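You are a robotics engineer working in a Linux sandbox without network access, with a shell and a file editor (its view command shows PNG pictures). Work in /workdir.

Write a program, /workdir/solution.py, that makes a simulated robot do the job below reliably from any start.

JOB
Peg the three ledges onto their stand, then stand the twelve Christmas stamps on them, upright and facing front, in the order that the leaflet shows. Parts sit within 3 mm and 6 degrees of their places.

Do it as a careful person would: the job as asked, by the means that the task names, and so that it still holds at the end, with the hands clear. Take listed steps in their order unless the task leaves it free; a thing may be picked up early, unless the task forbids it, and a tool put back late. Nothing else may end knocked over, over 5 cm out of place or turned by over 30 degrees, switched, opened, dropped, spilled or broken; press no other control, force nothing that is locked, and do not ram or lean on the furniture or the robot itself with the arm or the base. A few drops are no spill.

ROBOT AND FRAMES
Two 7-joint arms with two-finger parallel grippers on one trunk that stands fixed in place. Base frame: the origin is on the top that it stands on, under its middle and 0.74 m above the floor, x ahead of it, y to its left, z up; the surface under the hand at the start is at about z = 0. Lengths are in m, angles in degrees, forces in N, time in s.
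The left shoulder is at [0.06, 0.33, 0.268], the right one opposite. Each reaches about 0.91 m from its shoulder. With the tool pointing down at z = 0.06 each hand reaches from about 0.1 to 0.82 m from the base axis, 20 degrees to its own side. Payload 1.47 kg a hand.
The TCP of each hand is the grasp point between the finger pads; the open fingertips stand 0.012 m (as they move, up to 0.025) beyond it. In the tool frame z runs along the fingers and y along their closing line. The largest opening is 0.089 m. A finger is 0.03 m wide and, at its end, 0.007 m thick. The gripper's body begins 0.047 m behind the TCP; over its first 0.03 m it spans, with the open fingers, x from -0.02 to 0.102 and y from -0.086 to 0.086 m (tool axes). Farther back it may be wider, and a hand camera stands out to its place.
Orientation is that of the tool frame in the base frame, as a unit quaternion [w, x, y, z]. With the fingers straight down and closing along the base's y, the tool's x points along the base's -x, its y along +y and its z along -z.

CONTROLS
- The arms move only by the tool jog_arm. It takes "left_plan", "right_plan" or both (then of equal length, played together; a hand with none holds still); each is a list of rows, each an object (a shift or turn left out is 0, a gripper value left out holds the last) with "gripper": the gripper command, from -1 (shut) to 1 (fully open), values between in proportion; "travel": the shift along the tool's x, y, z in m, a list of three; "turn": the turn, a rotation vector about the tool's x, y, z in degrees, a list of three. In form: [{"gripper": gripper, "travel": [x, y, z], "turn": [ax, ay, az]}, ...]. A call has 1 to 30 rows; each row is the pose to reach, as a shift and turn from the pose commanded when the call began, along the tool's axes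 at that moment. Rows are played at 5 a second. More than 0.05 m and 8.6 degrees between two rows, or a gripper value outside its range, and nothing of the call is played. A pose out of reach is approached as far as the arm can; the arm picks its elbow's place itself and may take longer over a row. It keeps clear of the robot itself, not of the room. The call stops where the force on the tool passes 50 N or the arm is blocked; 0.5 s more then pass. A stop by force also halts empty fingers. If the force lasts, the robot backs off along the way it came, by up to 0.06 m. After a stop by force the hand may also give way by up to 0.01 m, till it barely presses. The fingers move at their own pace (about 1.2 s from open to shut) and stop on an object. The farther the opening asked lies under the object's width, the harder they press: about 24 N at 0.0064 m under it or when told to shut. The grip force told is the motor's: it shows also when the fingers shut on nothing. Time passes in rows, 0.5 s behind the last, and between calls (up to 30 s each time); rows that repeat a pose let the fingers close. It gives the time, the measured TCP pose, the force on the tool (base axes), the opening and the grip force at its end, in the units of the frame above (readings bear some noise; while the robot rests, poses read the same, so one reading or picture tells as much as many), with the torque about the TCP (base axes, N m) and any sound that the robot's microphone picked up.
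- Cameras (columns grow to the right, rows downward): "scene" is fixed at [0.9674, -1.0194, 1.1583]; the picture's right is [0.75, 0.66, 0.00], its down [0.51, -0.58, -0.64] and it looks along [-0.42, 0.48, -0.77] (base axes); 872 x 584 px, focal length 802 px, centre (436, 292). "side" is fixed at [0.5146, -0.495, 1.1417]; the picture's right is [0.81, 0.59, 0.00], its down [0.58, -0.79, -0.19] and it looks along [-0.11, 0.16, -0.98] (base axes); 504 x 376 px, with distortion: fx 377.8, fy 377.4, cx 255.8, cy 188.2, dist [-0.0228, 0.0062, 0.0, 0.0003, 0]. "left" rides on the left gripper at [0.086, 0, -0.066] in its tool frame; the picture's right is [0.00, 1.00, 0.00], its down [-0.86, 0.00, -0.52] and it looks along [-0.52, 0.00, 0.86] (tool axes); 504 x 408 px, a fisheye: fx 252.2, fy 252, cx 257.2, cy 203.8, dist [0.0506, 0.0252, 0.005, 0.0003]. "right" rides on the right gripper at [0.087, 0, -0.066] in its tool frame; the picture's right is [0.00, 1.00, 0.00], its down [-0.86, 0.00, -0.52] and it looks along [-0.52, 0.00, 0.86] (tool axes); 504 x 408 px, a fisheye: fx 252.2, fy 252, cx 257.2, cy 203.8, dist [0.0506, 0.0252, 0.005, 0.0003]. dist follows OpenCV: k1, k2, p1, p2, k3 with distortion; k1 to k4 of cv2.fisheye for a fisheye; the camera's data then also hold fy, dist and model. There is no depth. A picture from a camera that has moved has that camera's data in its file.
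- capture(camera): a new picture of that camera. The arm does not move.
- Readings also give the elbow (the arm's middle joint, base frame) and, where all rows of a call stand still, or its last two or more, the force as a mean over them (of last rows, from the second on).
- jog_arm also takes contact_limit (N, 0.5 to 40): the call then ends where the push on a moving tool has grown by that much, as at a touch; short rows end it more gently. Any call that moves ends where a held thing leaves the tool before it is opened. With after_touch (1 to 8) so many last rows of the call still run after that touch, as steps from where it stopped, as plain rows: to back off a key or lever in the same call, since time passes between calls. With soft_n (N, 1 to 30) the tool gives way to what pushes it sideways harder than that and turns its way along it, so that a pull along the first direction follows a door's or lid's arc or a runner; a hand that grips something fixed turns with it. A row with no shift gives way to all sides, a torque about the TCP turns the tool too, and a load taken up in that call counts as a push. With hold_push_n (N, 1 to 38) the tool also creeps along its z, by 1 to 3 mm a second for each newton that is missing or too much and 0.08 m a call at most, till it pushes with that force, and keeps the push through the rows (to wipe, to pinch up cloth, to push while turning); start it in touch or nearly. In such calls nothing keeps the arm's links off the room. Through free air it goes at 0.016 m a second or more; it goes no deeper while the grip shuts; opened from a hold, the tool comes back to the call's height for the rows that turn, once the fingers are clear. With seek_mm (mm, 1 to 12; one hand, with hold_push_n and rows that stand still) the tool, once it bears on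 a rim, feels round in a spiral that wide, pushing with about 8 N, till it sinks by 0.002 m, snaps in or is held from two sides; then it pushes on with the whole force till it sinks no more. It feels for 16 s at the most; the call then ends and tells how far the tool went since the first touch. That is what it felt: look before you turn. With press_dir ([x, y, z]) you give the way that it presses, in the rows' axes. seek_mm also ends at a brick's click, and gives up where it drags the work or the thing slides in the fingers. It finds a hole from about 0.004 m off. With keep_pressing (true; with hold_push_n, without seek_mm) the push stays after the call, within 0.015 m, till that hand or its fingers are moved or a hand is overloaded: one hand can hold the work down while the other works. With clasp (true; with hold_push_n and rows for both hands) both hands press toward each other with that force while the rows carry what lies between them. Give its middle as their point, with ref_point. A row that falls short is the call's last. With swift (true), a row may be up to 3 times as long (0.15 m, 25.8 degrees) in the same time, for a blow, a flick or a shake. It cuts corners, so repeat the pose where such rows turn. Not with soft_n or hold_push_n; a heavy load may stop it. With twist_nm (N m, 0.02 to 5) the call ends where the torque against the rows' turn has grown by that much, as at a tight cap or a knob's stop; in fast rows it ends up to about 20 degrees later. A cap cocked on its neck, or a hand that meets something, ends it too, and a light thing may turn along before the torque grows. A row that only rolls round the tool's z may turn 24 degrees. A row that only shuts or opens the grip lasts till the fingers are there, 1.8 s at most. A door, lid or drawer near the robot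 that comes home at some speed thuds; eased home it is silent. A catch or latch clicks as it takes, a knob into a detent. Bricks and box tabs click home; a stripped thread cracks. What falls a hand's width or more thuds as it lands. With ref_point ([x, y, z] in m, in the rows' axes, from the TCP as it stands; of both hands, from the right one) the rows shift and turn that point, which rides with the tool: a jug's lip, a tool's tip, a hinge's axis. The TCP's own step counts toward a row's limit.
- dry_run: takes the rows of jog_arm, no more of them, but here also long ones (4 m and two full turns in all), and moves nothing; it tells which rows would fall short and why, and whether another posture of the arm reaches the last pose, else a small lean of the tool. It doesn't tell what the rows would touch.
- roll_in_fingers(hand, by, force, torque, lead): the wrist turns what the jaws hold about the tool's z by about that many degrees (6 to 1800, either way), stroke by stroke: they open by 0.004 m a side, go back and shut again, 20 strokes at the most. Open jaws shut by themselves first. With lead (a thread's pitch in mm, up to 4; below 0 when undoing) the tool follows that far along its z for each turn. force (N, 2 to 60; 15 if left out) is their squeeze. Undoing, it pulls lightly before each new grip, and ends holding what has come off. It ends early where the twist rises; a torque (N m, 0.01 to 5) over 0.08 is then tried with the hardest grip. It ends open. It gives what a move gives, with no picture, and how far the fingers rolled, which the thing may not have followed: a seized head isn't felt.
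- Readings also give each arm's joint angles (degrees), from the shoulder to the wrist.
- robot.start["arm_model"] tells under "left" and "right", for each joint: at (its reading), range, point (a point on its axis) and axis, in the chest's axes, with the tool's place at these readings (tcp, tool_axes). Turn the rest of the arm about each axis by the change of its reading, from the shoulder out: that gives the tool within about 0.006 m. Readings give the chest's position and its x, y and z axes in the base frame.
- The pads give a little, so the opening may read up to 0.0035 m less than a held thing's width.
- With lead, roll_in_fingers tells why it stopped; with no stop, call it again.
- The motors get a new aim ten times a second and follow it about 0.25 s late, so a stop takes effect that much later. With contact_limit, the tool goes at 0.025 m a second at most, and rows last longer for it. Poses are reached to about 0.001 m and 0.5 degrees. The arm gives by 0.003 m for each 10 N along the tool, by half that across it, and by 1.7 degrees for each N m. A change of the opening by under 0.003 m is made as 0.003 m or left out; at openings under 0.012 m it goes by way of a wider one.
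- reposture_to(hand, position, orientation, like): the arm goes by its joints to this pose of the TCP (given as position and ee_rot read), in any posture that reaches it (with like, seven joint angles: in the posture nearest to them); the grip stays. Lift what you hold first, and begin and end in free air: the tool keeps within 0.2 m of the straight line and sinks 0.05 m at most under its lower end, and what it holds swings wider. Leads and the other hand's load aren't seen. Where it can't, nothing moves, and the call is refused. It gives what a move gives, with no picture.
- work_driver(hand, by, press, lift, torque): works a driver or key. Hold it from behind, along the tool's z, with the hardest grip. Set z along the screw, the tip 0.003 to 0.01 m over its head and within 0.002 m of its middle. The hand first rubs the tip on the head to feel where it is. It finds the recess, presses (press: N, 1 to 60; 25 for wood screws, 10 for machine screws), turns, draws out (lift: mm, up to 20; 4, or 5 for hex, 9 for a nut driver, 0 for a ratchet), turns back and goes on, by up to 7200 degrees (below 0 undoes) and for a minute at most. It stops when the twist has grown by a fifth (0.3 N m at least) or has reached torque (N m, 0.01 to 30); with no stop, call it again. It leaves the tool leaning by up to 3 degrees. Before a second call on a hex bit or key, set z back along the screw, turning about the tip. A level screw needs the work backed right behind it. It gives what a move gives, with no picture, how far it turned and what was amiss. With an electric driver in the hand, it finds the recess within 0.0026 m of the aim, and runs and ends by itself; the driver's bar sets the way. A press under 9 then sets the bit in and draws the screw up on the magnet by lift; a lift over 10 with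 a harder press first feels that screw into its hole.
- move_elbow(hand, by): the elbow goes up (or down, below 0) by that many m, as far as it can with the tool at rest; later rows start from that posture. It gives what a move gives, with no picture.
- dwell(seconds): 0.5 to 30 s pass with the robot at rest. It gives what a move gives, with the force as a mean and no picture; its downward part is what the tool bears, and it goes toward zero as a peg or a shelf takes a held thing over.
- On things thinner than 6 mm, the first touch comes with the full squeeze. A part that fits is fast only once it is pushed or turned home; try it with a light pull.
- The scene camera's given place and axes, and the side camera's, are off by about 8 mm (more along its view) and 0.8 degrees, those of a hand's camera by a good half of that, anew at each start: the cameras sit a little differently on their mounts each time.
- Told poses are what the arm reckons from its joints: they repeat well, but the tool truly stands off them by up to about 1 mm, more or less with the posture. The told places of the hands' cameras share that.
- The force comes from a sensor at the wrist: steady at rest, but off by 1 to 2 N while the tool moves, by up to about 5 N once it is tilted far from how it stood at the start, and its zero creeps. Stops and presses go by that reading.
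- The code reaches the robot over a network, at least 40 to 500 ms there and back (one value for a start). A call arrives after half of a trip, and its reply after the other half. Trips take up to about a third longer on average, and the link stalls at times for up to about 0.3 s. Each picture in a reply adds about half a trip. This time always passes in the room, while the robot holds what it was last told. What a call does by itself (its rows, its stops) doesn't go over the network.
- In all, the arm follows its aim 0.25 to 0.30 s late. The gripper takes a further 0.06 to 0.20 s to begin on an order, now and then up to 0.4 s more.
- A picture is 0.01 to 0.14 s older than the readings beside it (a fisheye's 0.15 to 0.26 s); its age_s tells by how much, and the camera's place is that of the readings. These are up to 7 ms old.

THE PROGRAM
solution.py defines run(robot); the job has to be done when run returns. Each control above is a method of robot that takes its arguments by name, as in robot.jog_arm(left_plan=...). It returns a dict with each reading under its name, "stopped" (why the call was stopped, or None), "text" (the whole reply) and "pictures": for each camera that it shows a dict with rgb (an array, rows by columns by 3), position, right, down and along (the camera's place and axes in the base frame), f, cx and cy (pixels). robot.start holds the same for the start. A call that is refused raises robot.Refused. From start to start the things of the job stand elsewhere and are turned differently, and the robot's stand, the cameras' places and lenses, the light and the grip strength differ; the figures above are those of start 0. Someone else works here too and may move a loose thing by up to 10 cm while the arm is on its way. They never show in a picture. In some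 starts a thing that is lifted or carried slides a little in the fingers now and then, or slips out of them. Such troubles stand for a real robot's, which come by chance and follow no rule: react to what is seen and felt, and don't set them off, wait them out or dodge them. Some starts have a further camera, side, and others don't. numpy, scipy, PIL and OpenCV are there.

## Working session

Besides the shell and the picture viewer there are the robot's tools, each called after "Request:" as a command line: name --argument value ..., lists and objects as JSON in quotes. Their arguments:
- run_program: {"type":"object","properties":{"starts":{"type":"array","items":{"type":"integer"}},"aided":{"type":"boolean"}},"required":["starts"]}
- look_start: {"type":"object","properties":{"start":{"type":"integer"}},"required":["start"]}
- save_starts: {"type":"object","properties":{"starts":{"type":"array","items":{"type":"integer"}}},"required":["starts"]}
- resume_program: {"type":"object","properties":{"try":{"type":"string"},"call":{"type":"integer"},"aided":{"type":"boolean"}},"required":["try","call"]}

Start 0 reads:
t: 0.0
left_position: [0.4627, -0.0045, 0.3345]
left_ee_rot: [0.0, 0.0, 1.0, 0.0]
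left_wrist_force: [0.0, 0.0, 0.0]
left_wrist_torque: [0.0, 0.0, 0.0]
left_opening: 0.0887
left_grasp_force: 0.0
left_joint angles: [31.1, 9.2, 9.7, 88.5, -1.6, 82.5, -139.2]
left_elbow: [0.139, 0.272, 0.5489]
right_position: [0.3325, -0.4805, 0.2968]
right_ee_rot: [-0.001, -0.002, 1.0, -0.001]
right_wrist_force: [0.0, 0.0, 0.0]
right_wrist_torque: [0.0, 0.0, 0.0]
right_opening: 0.0887
right_grasp_force: 0.2
right_joint angles: [-58.3, -36.4, 22.3, 135.2, 13.1, 79.3, 137.4]
right_elbow: [0.0061, -0.2051, 0.533]
chest position: [0.0001, 0.0001, 0.2681]
chest axes: [[1.0, 0.0, 0.0], [0.0, 1.0, 0.0], [0.0, 0.0, 1.0]]
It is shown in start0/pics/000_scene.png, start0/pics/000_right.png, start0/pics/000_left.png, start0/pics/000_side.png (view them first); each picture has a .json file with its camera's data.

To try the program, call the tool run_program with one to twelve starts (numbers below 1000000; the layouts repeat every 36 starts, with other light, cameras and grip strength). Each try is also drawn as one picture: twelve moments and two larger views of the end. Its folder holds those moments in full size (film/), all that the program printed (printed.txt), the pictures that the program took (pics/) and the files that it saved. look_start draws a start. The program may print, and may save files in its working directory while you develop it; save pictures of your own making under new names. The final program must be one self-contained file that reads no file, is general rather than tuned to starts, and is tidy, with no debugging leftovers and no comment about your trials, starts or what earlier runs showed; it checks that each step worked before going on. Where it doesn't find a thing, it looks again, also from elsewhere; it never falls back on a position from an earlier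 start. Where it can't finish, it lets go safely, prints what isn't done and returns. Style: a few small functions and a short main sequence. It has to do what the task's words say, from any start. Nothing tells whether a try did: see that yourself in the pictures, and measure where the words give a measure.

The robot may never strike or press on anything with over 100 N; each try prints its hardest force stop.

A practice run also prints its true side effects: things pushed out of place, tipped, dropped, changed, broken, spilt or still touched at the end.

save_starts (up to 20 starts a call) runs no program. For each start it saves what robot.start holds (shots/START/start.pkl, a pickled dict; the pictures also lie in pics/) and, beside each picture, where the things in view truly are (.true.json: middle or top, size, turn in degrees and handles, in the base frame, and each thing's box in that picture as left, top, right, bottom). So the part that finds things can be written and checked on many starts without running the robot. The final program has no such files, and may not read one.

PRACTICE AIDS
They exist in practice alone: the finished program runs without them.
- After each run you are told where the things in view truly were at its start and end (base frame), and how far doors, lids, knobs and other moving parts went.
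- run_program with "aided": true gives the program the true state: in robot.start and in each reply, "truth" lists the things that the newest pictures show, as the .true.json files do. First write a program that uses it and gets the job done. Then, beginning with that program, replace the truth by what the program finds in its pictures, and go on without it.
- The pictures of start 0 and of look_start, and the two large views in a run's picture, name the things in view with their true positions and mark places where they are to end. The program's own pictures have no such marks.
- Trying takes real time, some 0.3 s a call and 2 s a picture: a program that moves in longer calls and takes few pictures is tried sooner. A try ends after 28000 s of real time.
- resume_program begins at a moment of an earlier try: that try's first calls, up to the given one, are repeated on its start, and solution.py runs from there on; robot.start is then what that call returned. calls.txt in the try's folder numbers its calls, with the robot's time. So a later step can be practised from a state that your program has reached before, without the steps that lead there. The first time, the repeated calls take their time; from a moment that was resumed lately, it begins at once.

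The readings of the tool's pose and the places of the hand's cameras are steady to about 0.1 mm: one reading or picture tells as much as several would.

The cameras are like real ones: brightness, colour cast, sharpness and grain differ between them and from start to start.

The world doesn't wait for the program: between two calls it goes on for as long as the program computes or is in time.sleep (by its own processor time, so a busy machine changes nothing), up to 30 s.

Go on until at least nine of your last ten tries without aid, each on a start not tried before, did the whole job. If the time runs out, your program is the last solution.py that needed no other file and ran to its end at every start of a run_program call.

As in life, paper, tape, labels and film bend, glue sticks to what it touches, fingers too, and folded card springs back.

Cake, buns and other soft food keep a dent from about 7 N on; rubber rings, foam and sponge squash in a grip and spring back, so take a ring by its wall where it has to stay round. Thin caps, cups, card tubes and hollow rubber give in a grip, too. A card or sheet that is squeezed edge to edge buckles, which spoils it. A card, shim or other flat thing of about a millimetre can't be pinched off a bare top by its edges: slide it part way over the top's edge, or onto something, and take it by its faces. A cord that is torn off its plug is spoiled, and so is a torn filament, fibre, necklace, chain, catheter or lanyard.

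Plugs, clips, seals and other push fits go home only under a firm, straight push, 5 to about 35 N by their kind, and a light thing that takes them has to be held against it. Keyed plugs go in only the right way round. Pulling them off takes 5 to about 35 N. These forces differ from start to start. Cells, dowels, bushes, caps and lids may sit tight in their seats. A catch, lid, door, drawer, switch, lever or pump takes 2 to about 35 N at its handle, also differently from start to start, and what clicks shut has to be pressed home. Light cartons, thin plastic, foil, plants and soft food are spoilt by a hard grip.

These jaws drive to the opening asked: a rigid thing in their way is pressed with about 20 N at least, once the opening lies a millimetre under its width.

```bash
cd /workdir; ls -laR . | head -50; for f in start0/pics/*.json; do echo $f; cat $f; echo; done; nproc; free -g
```

```text
.:
total 16
drwxr-xr-x  4 agent agent 4096 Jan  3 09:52 .
drwxr-xr-x 22 root  root  4096 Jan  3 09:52 ..
drwxr-xr-x  2 agent agent 4096 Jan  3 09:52 pics
drwxr-xr-x  3 agent agent 4096 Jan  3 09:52 start0

./pics:
total 8
drwxr-xr-x 2 agent agent 4096 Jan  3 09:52 .
drwxr-xr-x 4 agent agent 4096 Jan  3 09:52 ..

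./start0:
total 12
drwxr-xr-x 3 agent agent 4096 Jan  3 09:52 .
drwxr-xr-x 4 agent agent 4096 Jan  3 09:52 ..
drwxr-xr-x 2 agent agent 4096 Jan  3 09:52 pics

./start0/pics:
total 1660
drwxr-xr-x 2 agent agent   4096 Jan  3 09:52 .
drwxr-xr-x 3 agent agent   4096 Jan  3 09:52 ..
-rw-r--r-- 1 agent agent    270 Jan  1  1970 000_left.json
-rw-r--r-- 1 agent agent 303032 Jan  1  1970 000_left.png
-rw-r--r-- 1 agent agent    269 Jan  1  1970 000_right.json
-rw-r--r-- 1 agent agent 307335 Jan  1  1970 000_right.png
-rw-r--r-- 1 agent agent    196 Jan  1  1970 000_scene.json
-rw-r--r-- 1 agent agent 728639 Jan  1  1970 000_scene.png
-rw-r--r-- 1 agent agent    271 Jan  1  1970 000_side.json
-rw-r--r-- 1 agent agent 328803 Jan  1  1970 000_side.png
start0/pics/000_left.json
{"position": [0.3766, -0.005, 0.4004], "right": [-0.0006, 1.0, 0.0012], "down": [0.8556, -0.0002, 0.5176], "along": [0.5177, 0.0013, -0.8556], "f": 252.2, "cx": 257.2, "cy": 203.8, "fy": 252.0, "dist": [0.0506, 0.0252, 0.005, 0.0003], "model": "fisheye", "age_s": 0.229}
start0/pics/000_right.json
{"position": [0.2464, -0.4805, 0.3632], "right": [-0.0028, 1.0, -0.0017], "down": [0.8563, 0.0033, 0.5164], "along": [0.5164, -0.0, -0.8563], "f": 252.2, "cx": 257.2, "cy": 203.8, "fy": 252.0, "dist": [0.0506, 0.0252, 0.005, 0.0003], "model": "fisheye", "age_s": 0.221}
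start0/pics/000_scene.json
{"position": [0.9674, -1.0194, 1.1583], "right": [0.7549, 0.6558, 0.0], "down": [0.5056, -0.582, -0.6369], "along": [-0.4177, 0.4808, -0.771], "f": 802.3, "cx": 436.0, "cy": 292.0, "age_s": 0.019}
start0/pics/000_side.json
{"position": [0.5146, -0.495, 1.1417], "right": [0.8091, 0.5877, 0.0], "down": [0.5766, -0.7939, -0.193], "along": [-0.1134, 0.1561, -0.9812], "f": 377.8, "cx": 255.8, "cy": 188.2, "fy": 377.4, "dist": [-0.0228, 0.0062, 0.0, 0.0003, 0], "model": "radial", "age_s": 0.039}
2
               total        used        free      shared  buff/cache   available
Mem:               3           0           3           0           0           3
Swap:              0           0           0
```

View /workdir/start0/pics/000_scene.png

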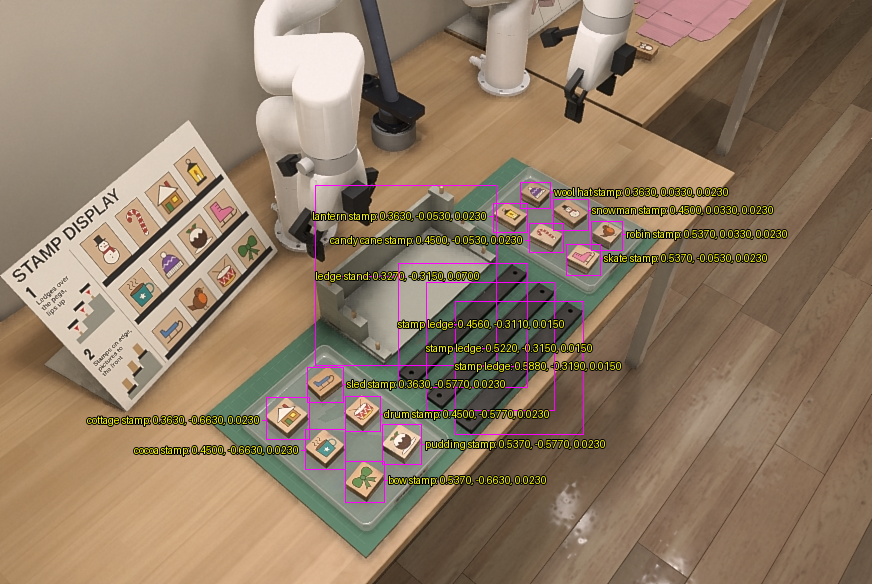

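View /workdir/start0/pics/000_right.png

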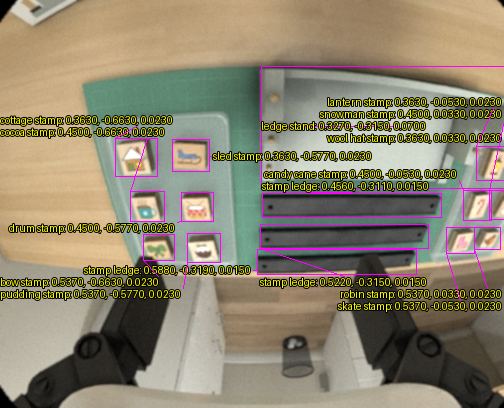

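View /workdir/start0/pics/000_left.png

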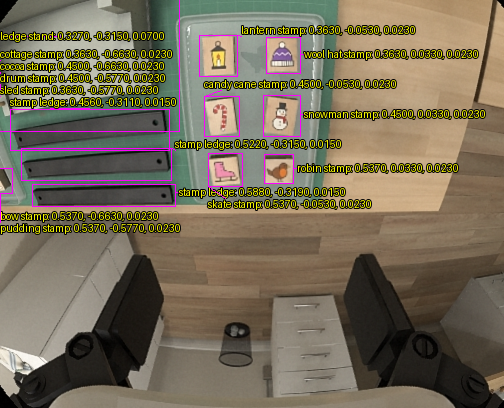

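View /workdir/start0/pics/000_side.png

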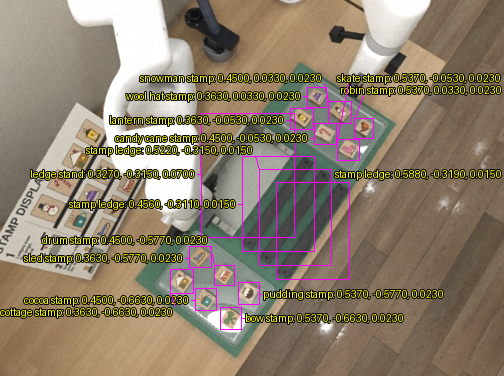

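Request:
save_starts --starts '[0,1,2,3,4,5,6,7,8,9,10,11,12,13,14,15,16,17,18,19]'

```text
shots/0: start.pkl, pics/000_scene.true.json, pics/000_right.true.json, pics/000_left.true.json, pics/000_side.true.json
shots/1: start.pkl, pics/000_scene.true.json, pics/000_right.true.json, pics/000_left.true.json, pics/000_side.true.json
shots/2: start.pkl, pics/000_scene.true.json, pics/000_right.true.json, pics/000_left.true.json, pics/000_side.true.json
shots/3: start.pkl, pics/000_scene.true.json, pics/000_right.true.json, pics/000_left.true.json, pics/000_side.true.json
shots/4: start.pkl, pics/000_scene.true.json, pics/000_right.true.json, pics/000_left.true.json, pics/000_side.true.json
shots/5: start.pkl, pics/000_scene.true.json, pics/000_right.true.json, pics/000_left.true.json, pics/000_side.true.json
shots/6: start.pkl, pics/000_scene.true.json, pics/000_right.true.json, pics/000_left.true.json, pics/000_side.true.json
shots/7: start.pkl, pics/000_scene.true.json, pics/000_right.true.json, pics/000_left.true.json, pics/000_side.true.json
shots/8: start.pkl, pics/000_scene.true.json, pics/000_right.true.json, pics/000_left.true.json, pics/000_side.true.json
shots/9: start.pkl, pics/000_scene.true.json, pics/000_right.true.json, pics/000_left.true.json, pics/000_side.true.json
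shots/10: start.pkl, pics/000_scene.true.json, pics/000_right.true.json, pics/000_left.true.json, pics/000_side.true.json
shots/11: start.pkl, pics/000_scene.true.json, pics/000_right.true.json, pics/000_left.true.json, pics/000_side.true.json
shots/12: start.pkl, pics/000_scene.true.json, pics/000_right.true.json, pics/000_left.true.json, pics/000_side.true.json
shots/13: start.pkl, pics/000_scene.true.json, pics/000_right.true.json, pics/000_left.true.json, pics/000_side.true.json
shots/14: start.pkl, pics/000_scene.true.json, pics/000_right.true.json, pics/000_left.true.json, pics/000_side.true.json
shots/15: start.pkl, pics/000_scene.true.json, pics/000_right.true.json, pics/000_left.true.json, pics/000_side.true.json
shots/16: start.pkl, pics/000_scene.true.json, pics/000_right.true.json, pics/000_left.true.json, pics/000_side.true.json
shots/17: start.pkl, pics/000_scene.true.json, pics/000_right.true.json, pics/000_left.true.json, pics/000_side.true.json
shots/18: start.pkl, pics/000_scene.true.json, pics/000_right.true.json, pics/000_left.true.json, pics/000_side.true.json
shots/19: start.pkl, pics/000_scene.true.json, pics/000_right.true.json, pics/000_left.true.json, pics/000_side.true.json
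```

Request:
save_starts --starts '[20,21,22,23,24,25,26,27,28,29,30,31,32,33,34,35,36,37,38,39]'

```text
shots/20: start.pkl, pics/000_scene.true.json, pics/000_right.true.json, pics/000_left.true.json, pics/000_side.true.json
shots/21: start.pkl, pics/000_scene.true.json, pics/000_right.true.json, pics/000_left.true.json, pics/000_side.true.json
shots/22: start.pkl, pics/000_scene.true.json, pics/000_right.true.json, pics/000_left.true.json, pics/000_side.true.json
shots/23: start.pkl, pics/000_scene.true.json, pics/000_right.true.json, pics/000_left.true.json, pics/000_side.true.json
shots/24: start.pkl, pics/000_scene.true.json, pics/000_right.true.json, pics/000_left.true.json, pics/000_side.true.json
shots/25: start.pkl, pics/000_scene.true.json, pics/000_right.true.json, pics/000_left.true.json, pics/000_side.true.json
shots/26: start.pkl, pics/000_scene.true.json, pics/000_right.true.json, pics/000_left.true.json, pics/000_side.true.json
shots/27: start.pkl, pics/000_scene.true.json, pics/000_right.true.json, pics/000_left.true.json, pics/000_side.true.json
shots/28: start.pkl, pics/000_scene.true.json, pics/000_right.true.json, pics/000_left.true.json, pics/000_side.true.json
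shots/29: start.pkl, pics/000_scene.true.json, pics/000_right.true.json, pics/000_left.true.json, pics/000_side.true.json
shots/30: start.pkl, pics/000_scene.true.json, pics/000_right.true.json, pics/000_left.true.json, pics/000_side.true.json
shots/31: start.pkl, pics/000_scene.true.json, pics/000_right.true.json, pics/000_left.true.json, pics/000_side.true.json
shots/32: start.pkl, pics/000_scene.true.json, pics/000_right.true.json, pics/000_left.true.json, pics/000_side.true.json
shots/33: start.pkl, pics/000_scene.true.json, pics/000_right.true.json, pics/000_left.true.json, pics/000_side.true.json
shots/34: start.pkl, pics/000_scene.true.json, pics/000_right.true.json, pics/000_left.true.json, pics/000_side.true.json
shots/35: start.pkl, pics/000_scene.true.json, pics/000_right.true.json, pics/000_left.true.json, pics/000_side.true.json
shots/36: start.pkl, pics/000_scene.true.json, pics/000_right.true.json, pics/000_left.true.json, pics/000_side.true.json
shots/37: start.pkl, pics/000_scene.true.json, pics/000_right.true.json, pics/000_left.true.json, pics/000_side.true.json
shots/38: start.pkl, pics/000_scene.true.json, pics/000_right.true.json, pics/000_left.true.json, pics/000_side.true.json
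shots/39: start.pkl, pics/000_scene.true.json, pics/000_right.true.json, pics/000_left.true.json, pics/000_side.true.json
```

```bash
cd /workdir; ls shots/0 shots/0/pics; cat shots/0/pics/000_scene.true.json; python3 -c "
import pickle
d=pickle.load(open('shots/0/start.pkl','rb'))
for k,v in d.items():
    if k=='pictures':
        for c,p in v.items(): print(c,{a:(b if a!='rgb' else b.shape) for a,b in p.items()})
    else: print(k,':',v)
"; python3 --version; pip list 2>/dev/null
```

```text
shots/0:
pics
start.pkl

shots/0/pics:
000_left.json
000_left.png
000_left.true.json
000_right.json
000_right.png
000_right.true.json
000_scene.json
000_scene.png
000_scene.true.json
000_side.json
000_side.png
000_side.true.json
{"time_s": 0.0, "things": [{"name": "ledge stand", "centre": [0.327, -0.315, 0.07], "size": [0.324, 0.158, 0.125], "yaw": 90.0, "tilt": 0, "foot_top_z": [0.007, 0.132], "box": [315, 185, 496, 365]}, {"name": "stamp ledge", "centre": [0.588, -0.319, 0.015], "size": [0.328, 0.036, 0.015], "yaw": 90.0, "tilt": 0, "foot_top_z": [0.007, 0.022], "box": [455, 301, 583, 434]}, {"name": "stamp ledge", "centre": [0.522, -0.315, 0.015], "size": [0.328, 0.036, 0.015], "yaw": 90.0, "tilt": 0, "foot_top_z": [0.007, 0.022], "box": [426, 282, 554, 410]}, {"name": "stamp ledge", "centre": [0.456, -0.311, 0.015], "size": [0.328, 0.036, 0.015], "yaw": 90.0, "tilt": 0, "foot_top_z": [0.007, 0.022], "box": [398, 263, 527, 387]}, {"name": "sled stamp", "centre": [0.363, -0.577, 0.023], "size": [0.047, 0.024, 0.038], "yaw": 84.0, "tilt": 90, "foot_top_z": [0.011, 0.035], "box": [307, 367, 343, 402]}, {"name": "robin stamp", "centre": [0.537, 0.033, 0.023], "size": [0.044, 0.024, 0.042], "yaw": 91.0, "tilt": 90, "foot_top_z": [0.011, 0.035], "box": [591, 221, 622, 250]}, {"name":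 "drum stamp", "centre": [0.45, -0.577, 0.023], "size": [0.042, 0.024, 0.04], "yaw": 91.0, "tilt": 90, "foot_top_z": [0.011, 0.035], "box": [345, 396, 380, 431]}, {"name": "bow stamp", "centre": [0.537, -0.663, 0.023], "size": [0.046, 0.024, 0.041], "yaw": 96.0, "tilt": 90, "foot_top_z": [0.011, 0.035], "box": [345, 461, 384, 502]}, {"name": "cocoa stamp", "centre": [0.45, -0.663, 0.023], "size": [0.043, 0.024, 0.045], "yaw": 91.0, "tilt": 90, "foot_top_z": [0.011, 0.035], "box": [305, 429, 345, 469]}, {"name": "wool hat stamp", "centre": [0.363, 0.033, 0.023], "size": [0.041, 0.024, 0.046], "yaw": 92.0, "tilt": 90, "foot_top_z": [0.011, 0.035], "box": [520, 182, 550, 208]}, {"name": "pudding stamp", "centre": [0.537, -0.577, 0.023], "size": [0.046, 0.024, 0.044], "yaw": 96.0, "tilt": 90, "foot_top_z": [0.011, 0.035], "box": [382, 424, 421, 464]}, {"name": "skate stamp", "centre": [0.537, -0.053, 0.023], "size": [0.045, 0.024, 0.047], "yaw": 95.0, "tilt": 90, "foot_top_z": [0.011, 0.035], "box": [566, 244, 600, 275]}, {"name": "snowman stamp", "centre": [0.45, 0.033, 0.023], "size": [0.044, 0.024, 0.054], "yaw": 84.0, "tilt": 90, "foot_top_z": [0.011, 0.035], "box": [553, 199, 588, 230]}, {"name": "candy cane stamp", "centre": [0.45, -0.053, 0.023], "size": [0.04, 0.024, 0.052], "yaw": 96.0, "tilt": 90, "foot_top_z": [0.011, 0.035], "box": [529, 223, 563, 252]}, {"name": "cottage stamp", "centre": [0.363, -0.663, 0.023], "size": [0.047, 0.024, 0.05], "yaw": 91.0, "tilt": 90, "foot_top_z": [0.011, 0.035], "box": [266, 397, 309, 439]}, {"name": "lantern stamp", "centre": [0.363, -0.053, 0.023], "size": [0.042, 0.024, 0.053], "yaw": 90.0, "tilt": 90, "foot_top_z": [0.011, 0.035], "box": [493, 203, 527, 232]}]}stopped : None
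text : t: 0.0
left_position: [0.4627, -0.0045, 0.3345]
left_ee_rot: [0.0, 0.0, 1.0, 0.0]
left_wrist_force: [0.0, 0.0, 0.0]
left_wrist_torque: [0.0, 0.0, 0.0]
left_opening: 0.0887
left_grasp_force: 0.0
left_joint angles: [31.1, 9.2, 9.7, 88.5, -1.6, 82.5, -139.2]
left_elbow: [0.139, 0.272, 0.5489]
right_position: [0.3325, -0.4805, 0.2968]
right_ee_rot: [-0.001, -0.002, 1.0, -0.001]
right_wrist_force: [0.0, 0.0, 0.0]
right_wrist_torque: [0.0, 0.0, 0.0]
right_opening: 0.0887
right_grasp_force: 0.2
right_joint angles: [-58.3, -36.4, 22.3, 135.2, 13.1, 79.3, 137.4]
right_elbow: [0.0061, -0.2051, 0.533]
chest position: [0.0001, 0.0001, 0.2681]
chest axes: [[1.0, 0.0, 0.0], [0.0, 1.0, 0.0], [0.0, 0.0, 1.0]]
t : 0.0
left_position : [0.4627, -0.0045, 0.3345]
left_ee_rot : [0.0, 0.0, 1.0, 0.0]
left_wrist_force : [0.0, 0.0, 0.0]
left_wrist_torque : [0.0, 0.0, 0.0]
left_opening : 0.0887
left_grasp_force : 0.0
left_joint angles : [31.1, 9.2, 9.7, 88.5, -1.6, 82.5, -139.2]
left_elbow : [0.139, 0.272, 0.5489]
right_position : [0.3325, -0.4805, 0.2968]
right_ee_rot : [-0.001, -0.002, 1.0, -0.001]
right_wrist_force : [0.0, 0.0, 0.0]
right_wrist_torque : [0.0, 0.0, 0.0]
right_opening : 0.0887
right_grasp_force : 0.2
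right_joint angles : [-58.3, -36.4, 22.3, 135.2, 13.1, 79.3, 137.4]
right_elbow : [0.0061, -0.2051, 0.533]
chest position : [0.0001, 0.0001, 0.2681]
chest axes : [[1.0, 0.0, 0.0], [0.0, 1.0, 0.0], [0.0, 0.0, 1.0]]
scene {'position': array([ 0.9674, -1.0194,  1.1583]), 'right': array([0.7549, 0.6558, 0.    ]), 'down': array([ 0.5056, -0.582 , -0.6369]), 'along': array([-0.4177,  0.4808, -0.771 ]), 'f': 802.3, 'cx': 436.0, 'cy': 292.0, 'age_s': 0.019, 'rgb': (584, 872, 3)}
right {'position': array([ 0.2464, -0.4805,  0.3632]), 'right': array([-0.0028,  1.    , -0.0017]), 'down': array([0.8563, 0.0033, 0.5164]), 'along': array([ 0.5164, -0.    , -0.8563]), 'f': 252.2, 'cx': 257.2, 'cy': 203.8, 'fy': 252.0, 'dist': array([0.0506, 0.0252, 0.005 , 0.0003]), 'model': 'fisheye', 'age_s': 0.221, 'rgb': (408, 504, 3)}
left {'position': array([ 0.3766, -0.005 ,  0.4004]), 'right': array([-6.0e-04,  1.0e+00,  1.2e-03]), 'down': array([ 8.556e-01, -2.000e-04,  5.176e-01]), 'along': array([ 0.5177,  0.0013, -0.8556]), 'f': 252.2, 'cx': 257.2, 'cy': 203.8, 'fy': 252.0, 'dist': array([0.0506, 0.0252, 0.005 , 0.0003]), 'model': 'fisheye', 'age_s': 0.229, 'rgb': (408, 504, 3)}
side {'position': array([ 0.5146, -0.495 ,  1.1417]), 'right': array([0.8091, 0.5877, 0.    ]), 'down': array([ 0.5766, -0.7939, -0.193 ]), 'along': array([-0.1134,  0.1561, -0.9812]), 'f': 377.8, 'cx': 255.8, 'cy': 188.2, 'fy': 377.4, 'dist': array([-0.0228,  0.0062,  0.    ,  0.0003,  0.    ]), 'model': 'radial', 'age_s': 0.039, 'rgb': (376, 504, 3)}
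arm_model : {'left': {'at': [31.05, 9.16, 9.66, 88.47, -1.55, 82.51, -139.19], 'range': [[-175.0, 175.0], [-116.0, 118.0], [-175.0, 175.0], [-3.0, 181.0], [-175.0, 175.0], [-95.0, 178.0], [-175.0, 175.0]], 'point': [[0.06, 0.33, 0.0], [0.06, 0.33, 0.0], [0.1, 0.3059, 0.2893], [0.1392, 0.272, 0.2811], [0.4053, 0.0452, 0.3132], [0.4053, 0.0452, 0.3132], [0.4628, -0.0045, 0.2162]], 'axis': [[0.0, 0.0, -1.0], [0.5159, 0.8567, 0.0], [-0.1364, 0.0821, -0.9873], [0.6504, 0.7591, -0.0267], [-0.7506, 0.6477, 0.1304], [0.6533, 0.7571, 0.0002], [0.0, -0.0002, 1.0]], 'slides': [False, False, False, False, False, False, False], 'tcp': [0.4628, -0.0044, 0.0664], 'tool_axes': [[-1.0, -0.0003, 0.0], [-0.0003, 1.0, 0.0002], [0.0, 0.0002, -1.0]]}, 'right': {'at': [-58.26, -36.38, 22.31, 135.24, 13.09, 79.29, 137.39], 'range': [[-175.0, 175.0], [-116.0, 118.0], [-175.0, 175.0], [-3.0, 181.0], [-175.0, 175.0], [-95.0, 178.0], [-175.0, 175.0]], 'point': [[0.06, -0.33, 0.0], [0.06, -0.33, 0.0], [-0.0314, -0.1822, 0.2359], [0.0061, -0.205, 0.2647], [0.2766, -0.4286, 0.2754], [0.2766, -0.4286, 0.2754], [0.3326, -0.4801, 0.1785]], 'axis': [[0.0, 0.0, 1.0], [0.8504, 0.5261, 0.0], [-0.3121, 0.5045, 0.8051], [0.626, 0.7466, -0.2252], [0.7248, -0.6636, -0.1852], [0.6749, 0.7379, -0.0026], [-0.0012, -0.0024, -1.0]], 'slides': [False, False, False, False, False, False, False], 'tcp': [0.3324, -0.4805, 0.0287], 'tool_axes': [[-1.0, -0.0029, 0.0013], [-0.0029, 1.0, -0.0024], [-0.0012, -0.0024, -1.0]]}}
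Python 3.13.15
```

```bash
cd /workdir; python3 -c "
import numpy, scipy, PIL, cv2
print(numpy.__version__, scipy.__version__, PIL.__version__, cv2.__version__)
"; python3 -c "import matplotlib" ; python3 -c "import sklearn"; python3 -c "import torch"; python3 -c "import mujoco"; which gcc g++
mkdir -p tmp; cat > tmp/mont.py <<'EOF'
import pickle, numpy as np, cv2, sys
def load(s): return pickle.load(open(f'/workdir/shots/{s}/start.pkl','rb'))
if __name__=='__main__':
    for k in range(0,40,6):
        ims=[]
        for s in range(k,min(k+6,40)):
            d=load(s); im=d['pictures']['scene']['rgb'][:,:,::-1].copy()
            im=cv2.resize(im,(872,584))
            cv2.putText(im,str(s),(10,30),0,1,(0,0,255),2); ims.append(im)
        while len(ims)<6: ims.append(np.zeros_like(ims[0]))
        cv2.imwrite(f'/workdir/tmp/m{k}.png',np.vstack([np.hstack(ims[i:i+2]) for i in (0,2,4)]))
EOF
python3 tmp/mont.py; python3 - <<'EOF'
import sys; sys.path.insert(0,'/workdir/tmp')
from mont import *
import json
for s in range(40):
    d=load(s)
    t=json.load(open(f'/workdir/shots/{s}/pics/000_scene.true.json'))['things']
    st=[x for x in t if x['name']=='ledge stand'][0]
    print(s,list(d['pictures']),d['pictures']['scene']['rgb'].shape,d['pictures']['scene']['position'],d['pictures']['scene']['f'],'stand',st['centre'],st['yaw'],st['size'],st['foot_top_z'],len(t),d['left_position'],d['right_position'])
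EOF
```

```text
2.3.5 1.16.1 12.3.0 4.12.0
0 ['scene', 'right', 'left', 'side'] (584, 872, 3) [ 0.9674 -1.0194  1.1583] 802.3 stand [0.327, -0.315, 0.07] 90.0 [0.324, 0.158, 0.125] [0.007, 0.132] 16 [0.4627, -0.0045, 0.3345] [0.3325, -0.4805, 0.2968]
1 ['scene', 'right', 'left', 'side'] (584, 872, 3) [ 1.0016 -0.7792  0.7622] 639.6 stand [0.277, -0.315, 0.07] 90.0 [0.324, 0.158, 0.125] [0.007, 0.132] 16 [0.3841, -0.076, 0.3572] [0.361, -0.5295, 0.3351]
2 ['scene', 'right', 'left', 'side'] (584, 872, 3) [ 0.8764 -0.9218  0.76  ] 686.2 stand [0.327, -0.265, 0.07] 90.0 [0.324, 0.158, 0.125] [0.007, 0.132] 16 [0.4621, 0.0192, 0.2752] [0.4331, -0.3862, 0.3147]
3 ['scene', 'right', 'left', 'side'] (584, 872, 3) [ 1.059  -0.6367  1.2385] 802.3 stand [0.277, -0.315, 0.07] 90.0 [0.324, 0.158, 0.125] [0.007, 0.132] 16 [0.4626, -0.0072, 0.3726] [0.4094, -0.4925, 0.2814]
4 ['scene', 'right', 'left', 'side'] (584, 872, 3) [ 0.825  -0.7073  0.9968] 627.3 stand [0.283, -0.303, 0.07] 90.0 [0.324, 0.158, 0.125] [0.007, 0.132] 16 [0.3895, -0.04, 0.3237] [0.1866, -0.7101, 0.3669]
5 ['scene', 'right', 'left', 'side'] (584, 872, 3) [ 0.8975 -0.7583  0.8364] 651.0 stand [0.277, -0.315, 0.07] 90.0 [0.324, 0.158, 0.125] [0.007, 0.132] 16 [0.3193, -0.025, 0.3707] [0.4037, -0.498, 0.3212]
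6 ['scene', 'right', 'left', 'side'] (584, 872, 3) [0.8366 0.6175 1.0242] 773.3 stand [0.331, -0.27, 0.07] 90.0 [0.324, 0.158, 0.125] [0.007, 0.132] 16 [0.3912, -0.0206, 0.3616] [0.2185, -0.6979, 0.3386]
7 ['scene', 'right', 'left', 'side'] (584, 872, 3) [ 0.8174 -0.7945  0.8855] 661.2 stand [0.281, -0.297, 0.07] 90.0 [0.324, 0.158, 0.125] [0.007, 0.132] 16 [0.3871, -0.0579, 0.2966] [0.35, -0.5318, 0.3294]
8 ['scene', 'right', 'left', 'side'] (584, 872, 3) [ 0.9197 -0.9093  1.2982] 802.3 stand [0.277, -0.315, 0.07] 90.0 [0.324, 0.158, 0.125] [0.007, 0.132] 16 [0.389, -0.0435, 0.3166] [0.3634, -0.4831, 0.3154]
9 ['scene', 'right', 'left', 'side'] (584, 872, 3) [ 0.962  -0.6808  0.9375] 631.8 stand [0.327, -0.265, 0.07] 90.0 [0.324, 0.158, 0.125] [0.007, 0.132] 16 [0.3194, -0.0299, 0.3715] [0.3636, -0.3896, 0.3736]
10 ['scene', 'right', 'left', 'side'] (584, 872, 3) [ 0.9326 -0.7257  0.8542] 646.0 stand [0.277, -0.315, 0.07] 90.0 [0.324, 0.158, 0.125] [0.007, 0.132] 16 [0.3884, -0.0485, 0.2921] [0.1864, -0.7103, 0.3765]
11 ['scene', 'right', 'left', 'side'] (584, 872, 3) [ 0.8697 -0.6588  0.9393] 624.9 stand [0.327, -0.265, 0.07] 90.0 [0.324, 0.158, 0.125] [0.007, 0.132] 16 [0.4624, 0.0201, 0.3665] [0.2216, -0.6966, 0.3169]
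12 ['scene', 'right', 'left', 'side'] (584, 872, 3) [ 0.9334 -0.7958  0.8426] 636.7 stand [0.277, -0.315, 0.07] 90.0 [0.324, 0.158, 0.125] [0.007, 0.132] 16 [0.3891, -0.0432, 0.3126] [0.4021, -0.4991, 0.305]
13 ['scene', 'right', 'left', 'side'] (584, 872, 3) [ 0.8868 -0.7805  0.9155] 650.3 stand [0.331, -0.287, 0.07] 90.0 [0.324, 0.158, 0.125] [0.007, 0.132] 16 [0.3894, -0.0401, 0.284] [0.3634, -0.4364, 0.3194]
14 ['scene', 'right', 'left', 'side'] (584, 872, 3) [ 0.8926 -0.978   0.6761] 655.6 stand [0.277, -0.315, 0.07] 90.0 [0.324, 0.158, 0.125] [0.007, 0.132] 16 [0.4628, -0.0051, 0.3385] [0.3522, -0.4687, 0.3256]
15 ['scene', 'right', 'left', 'side'] (584, 872, 3) [ 0.7876 -0.9738  0.7174] 633.3 stand [0.287, -0.337, 0.07] 90.0 [0.324, 0.158, 0.125] [0.007, 0.132] 16 [0.3858, -0.0702, 0.357] [0.4119, -0.4903, 0.2982]
16 ['scene', 'right', 'left', 'side'] (584, 872, 3) [0.629  0.3407 0.905 ] 552.2 stand [0.327, -0.265, 0.07] 90.0 [0.324, 0.158, 0.125] [0.007, 0.132] 16 [0.3192, 0.0288, 0.3769] [0.445, -0.4055, 0.3133]
17 ['scene', 'right', 'left', 'side'] (584, 872, 3) [0.8379 0.3431 0.6603] 681.3 stand [0.277, -0.315, 0.07] 90.0 [0.324, 0.158, 0.125] [0.007, 0.132] 16 [0.3897, -0.0373, 0.2789] [0.3945, -0.4812, 0.3647]
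18 ['scene', 'right', 'left', 'side'] (584, 872, 3) [0.7951 0.2501 0.8067] 613.7 stand [0.277, -0.315, 0.07] 90.0 [0.324, 0.158, 0.125] [0.007, 0.132] 16 [0.3898, -0.0399, 0.3024] [0.1868, -0.7107, 0.3011]
19 ['scene', 'right', 'left', 'side'] (584, 872, 3) [ 0.8421 -0.6227  1.0161] 621.7 stand [0.277, -0.265, 0.07] 90.0 [0.324, 0.158, 0.125] [0.007, 0.132] 16 [0.3192, -0.0296, 0.3775] [0.2021, -0.705, 0.3427]
20 ['scene', 'right', 'left', 'side'] (584, 872, 3) [ 1.043  -0.6605  0.789 ] 624.0 stand [0.284, -0.295, 0.07] 90.0 [0.324, 0.158, 0.125] [0.007, 0.132] 16 [0.4614, -0.0317, 0.3502] [0.1863, -0.7097, 0.3656]
21 ['scene', 'right', 'left', 'side'] (584, 872, 3) [ 1.0044 -0.5245  0.915 ] 642.1 stand [0.334, -0.32, 0.07] 90.0 [0.324, 0.158, 0.125] [0.007, 0.132] 16 [0.3183, -0.0359, 0.3778] [0.3702, -0.5409, 0.363]
22 ['scene', 'right', 'left', 'side'] (584, 872, 3) [ 0.8964 -0.9622  1.2369] 802.3 stand [0.277, -0.265, 0.07] 90.0 [0.324, 0.158, 0.125] [0.007, 0.132] 16 [0.5139, -0.0144, 0.2742] [0.3402, -0.4847, 0.34]
23 ['scene', 'right', 'left', 'side'] (584, 872, 3) [ 1.0528 -0.7116  0.7171] 624.8 stand [0.277, -0.215, 0.07] 90.0 [0.324, 0.158, 0.125] [0.007, 0.132] 16 [0.319, 0.0314, 0.3779] [0.3407, -0.3132, 0.3523]
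24 ['scene', 'right', 'left', 'side'] (584, 872, 3) [ 1.397  -0.7535  1.4778] 802.3 stand [0.277, -0.315, 0.07] 90.0 [0.324, 0.158, 0.125] [0.007, 0.132] 16 [0.3839, -0.0757, 0.3751] [0.3661, -0.4261, 0.3352]
25 ['scene', 'right', 'left', 'side'] (584, 872, 3) [ 0.8703 -0.7953  0.9235] 646.0 stand [0.332, -0.26, 0.07] 90.0 [0.324, 0.158, 0.125] [0.007, 0.132] 16 [0.4624, -0.0176, 0.2694] [0.412, -0.4909, 0.311]
26 ['scene', 'right', 'left', 'side'] (584, 872, 3) [ 1.062  -0.6696  1.2985] 802.3 stand [0.327, -0.265, 0.07] 90.0 [0.324, 0.158, 0.125] [0.007, 0.132] 16 [0.523, 0.0237, 0.3208] [0.4084, -0.3995, 0.3344]
27 ['scene', 'right', 'left', 'side'] (584, 872, 3) [ 1.0341 -0.7738  1.2726] 802.3 stand [0.329, -0.248, 0.07] 86.0 [0.324, 0.158, 0.125] [0.007, 0.132] 16 [0.462, 0.027, 0.3117] [0.4315, -0.4632, 0.2949]
28 ['scene', 'right', 'left', 'side'] (584, 872, 3) [ 0.9216 -0.8328  0.8547] 637.1 stand [0.277, -0.265, 0.07] 90.0 [0.324, 0.158, 0.125] [0.007, 0.132] 16 [0.4625, 0.0135, 0.3401] [0.2019, -0.7048, 0.2915]
29 ['scene', 'right', 'left', 'side'] (584, 872, 3) [ 1.1298 -0.6912  0.7065] 619.3 stand [0.327, -0.265, 0.07] 90.0 [0.324, 0.158, 0.125] [0.007, 0.132] 16 [0.3904, -0.0323, 0.331] [0.3926, -0.4886, 0.3765]
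30 ['scene', 'right', 'left', 'side'] (584, 872, 3) [ 0.8696 -0.888   0.828 ] 659.3 stand [0.327, -0.265, 0.07] 90.0 [0.324, 0.158, 0.125] [0.007, 0.132] 16 [0.4623, -0.0207, 0.2749] [0.3783, -0.3991, 0.3713]
31 ['scene', 'right', 'left', 'side'] (584, 872, 3) [ 1.0783 -0.6675  0.7988] 622.7 stand [0.327, -0.265, 0.07] 90.0 [0.324, 0.158, 0.125] [0.007, 0.132] 16 [0.4626, 0.002, 0.329] [0.3792, -0.42, 0.3132]
32 ['scene', 'right', 'left', 'side'] (584, 872, 3) [ 0.8416 -0.8276  0.8772] 657.9 stand [0.333, -0.229, 0.07] 90.0 [0.324, 0.158, 0.125] [0.007, 0.132] 16 [0.3879, 0.0495, 0.3346] [0.3697, -0.2786, 0.31]
33 ['scene', 'right', 'left', 'side'] (584, 872, 3) [ 1.1483 -0.6994  0.7155] 630.9 stand [0.33, -0.281, 0.07] 90.0 [0.324, 0.158, 0.125] [0.007, 0.132] 16 [0.5188, -0.0001, 0.2725] [0.3862, -0.4697, 0.3438]
34 ['scene', 'right', 'left', 'side'] (584, 872, 3) [ 0.9846 -0.6738  0.8185] 617.3 stand [0.236, -0.218, 0.07] 90.0 [0.324, 0.158, 0.125] [0.007, 0.132] 16 [0.3902, 0.0336, 0.3351] [0.4165, -0.5051, 0.314]
35 ['scene', 'right', 'left', 'side'] (584, 872, 3) [ 0.9917 -0.8649  0.6728] 643.8 stand [0.282, -0.228, 0.07] 90.0 [0.324, 0.158, 0.125] [0.007, 0.132] 16 [0.4629, 0.0003, 0.3496] [0.2382, -0.6888, 0.2159]
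36 ['scene', 'right', 'left', 'side'] (584, 872, 3) [ 0.9574 -0.9219  0.7142] 649.1 stand [0.327, -0.315, 0.07] 90.0 [0.324, 0.158, 0.125] [0.007, 0.132] 16 [0.3898, -0.0347, 0.293] [0.1863, -0.7101, 0.348]
37 ['scene', 'right', 'left', 'side'] (584, 872, 3) [ 1.0215 -0.9003  1.186 ] 802.3 stand [0.277, -0.315, 0.07] 90.0 [0.324, 0.158, 0.125] [0.007, 0.132] 16 [0.4623, -0.0221, 0.3238] [0.4019, -0.4418, 0.331]
38 ['scene', 'right', 'left', 'side'] (584, 872, 3) [ 1.0192 -0.7696  0.7717] 635.7 stand [0.327, -0.265, 0.07] 90.0 [0.324, 0.158, 0.125] [0.007, 0.132] 16 [0.4632, 0.0077, 0.274] [0.4731, -0.4081, 0.3064]
39 ['scene', 'right', 'left', 'side'] (584, 872, 3) [ 0.9847 -0.9905  1.0974] 802.3 stand [0.277, -0.315, 0.07] 90.0 [0.324, 0.158, 0.125] [0.007, 0.132] 16 [0.4627, -0.0056, 0.3155] [0.3231, -0.4605, 0.3582]Traceback (most recent call last):
  File "<string>", line 1, in <module>
    import matplotlib
ModuleNotFoundError: No module named 'matplotlib'
Traceback (most recent call last):
  File "<string>", line 1, in <module>
    import sklearn
ModuleNotFoundError: No module named 'sklearn'
Traceback (most recent call last):
  File "<string>", line 1, in <module>
    import torch
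ModuleNotFoundError: No module named 'torch'
which: no gcc in (/usr/local/sbin:/usr/local/bin:/usr/sbin:/usr/bin:/sbin:/bin)
which: no g++ in (/usr/local/sbin:/usr/local/bin:/usr/sbin:/usr/bin:/sbin:/bin)
```

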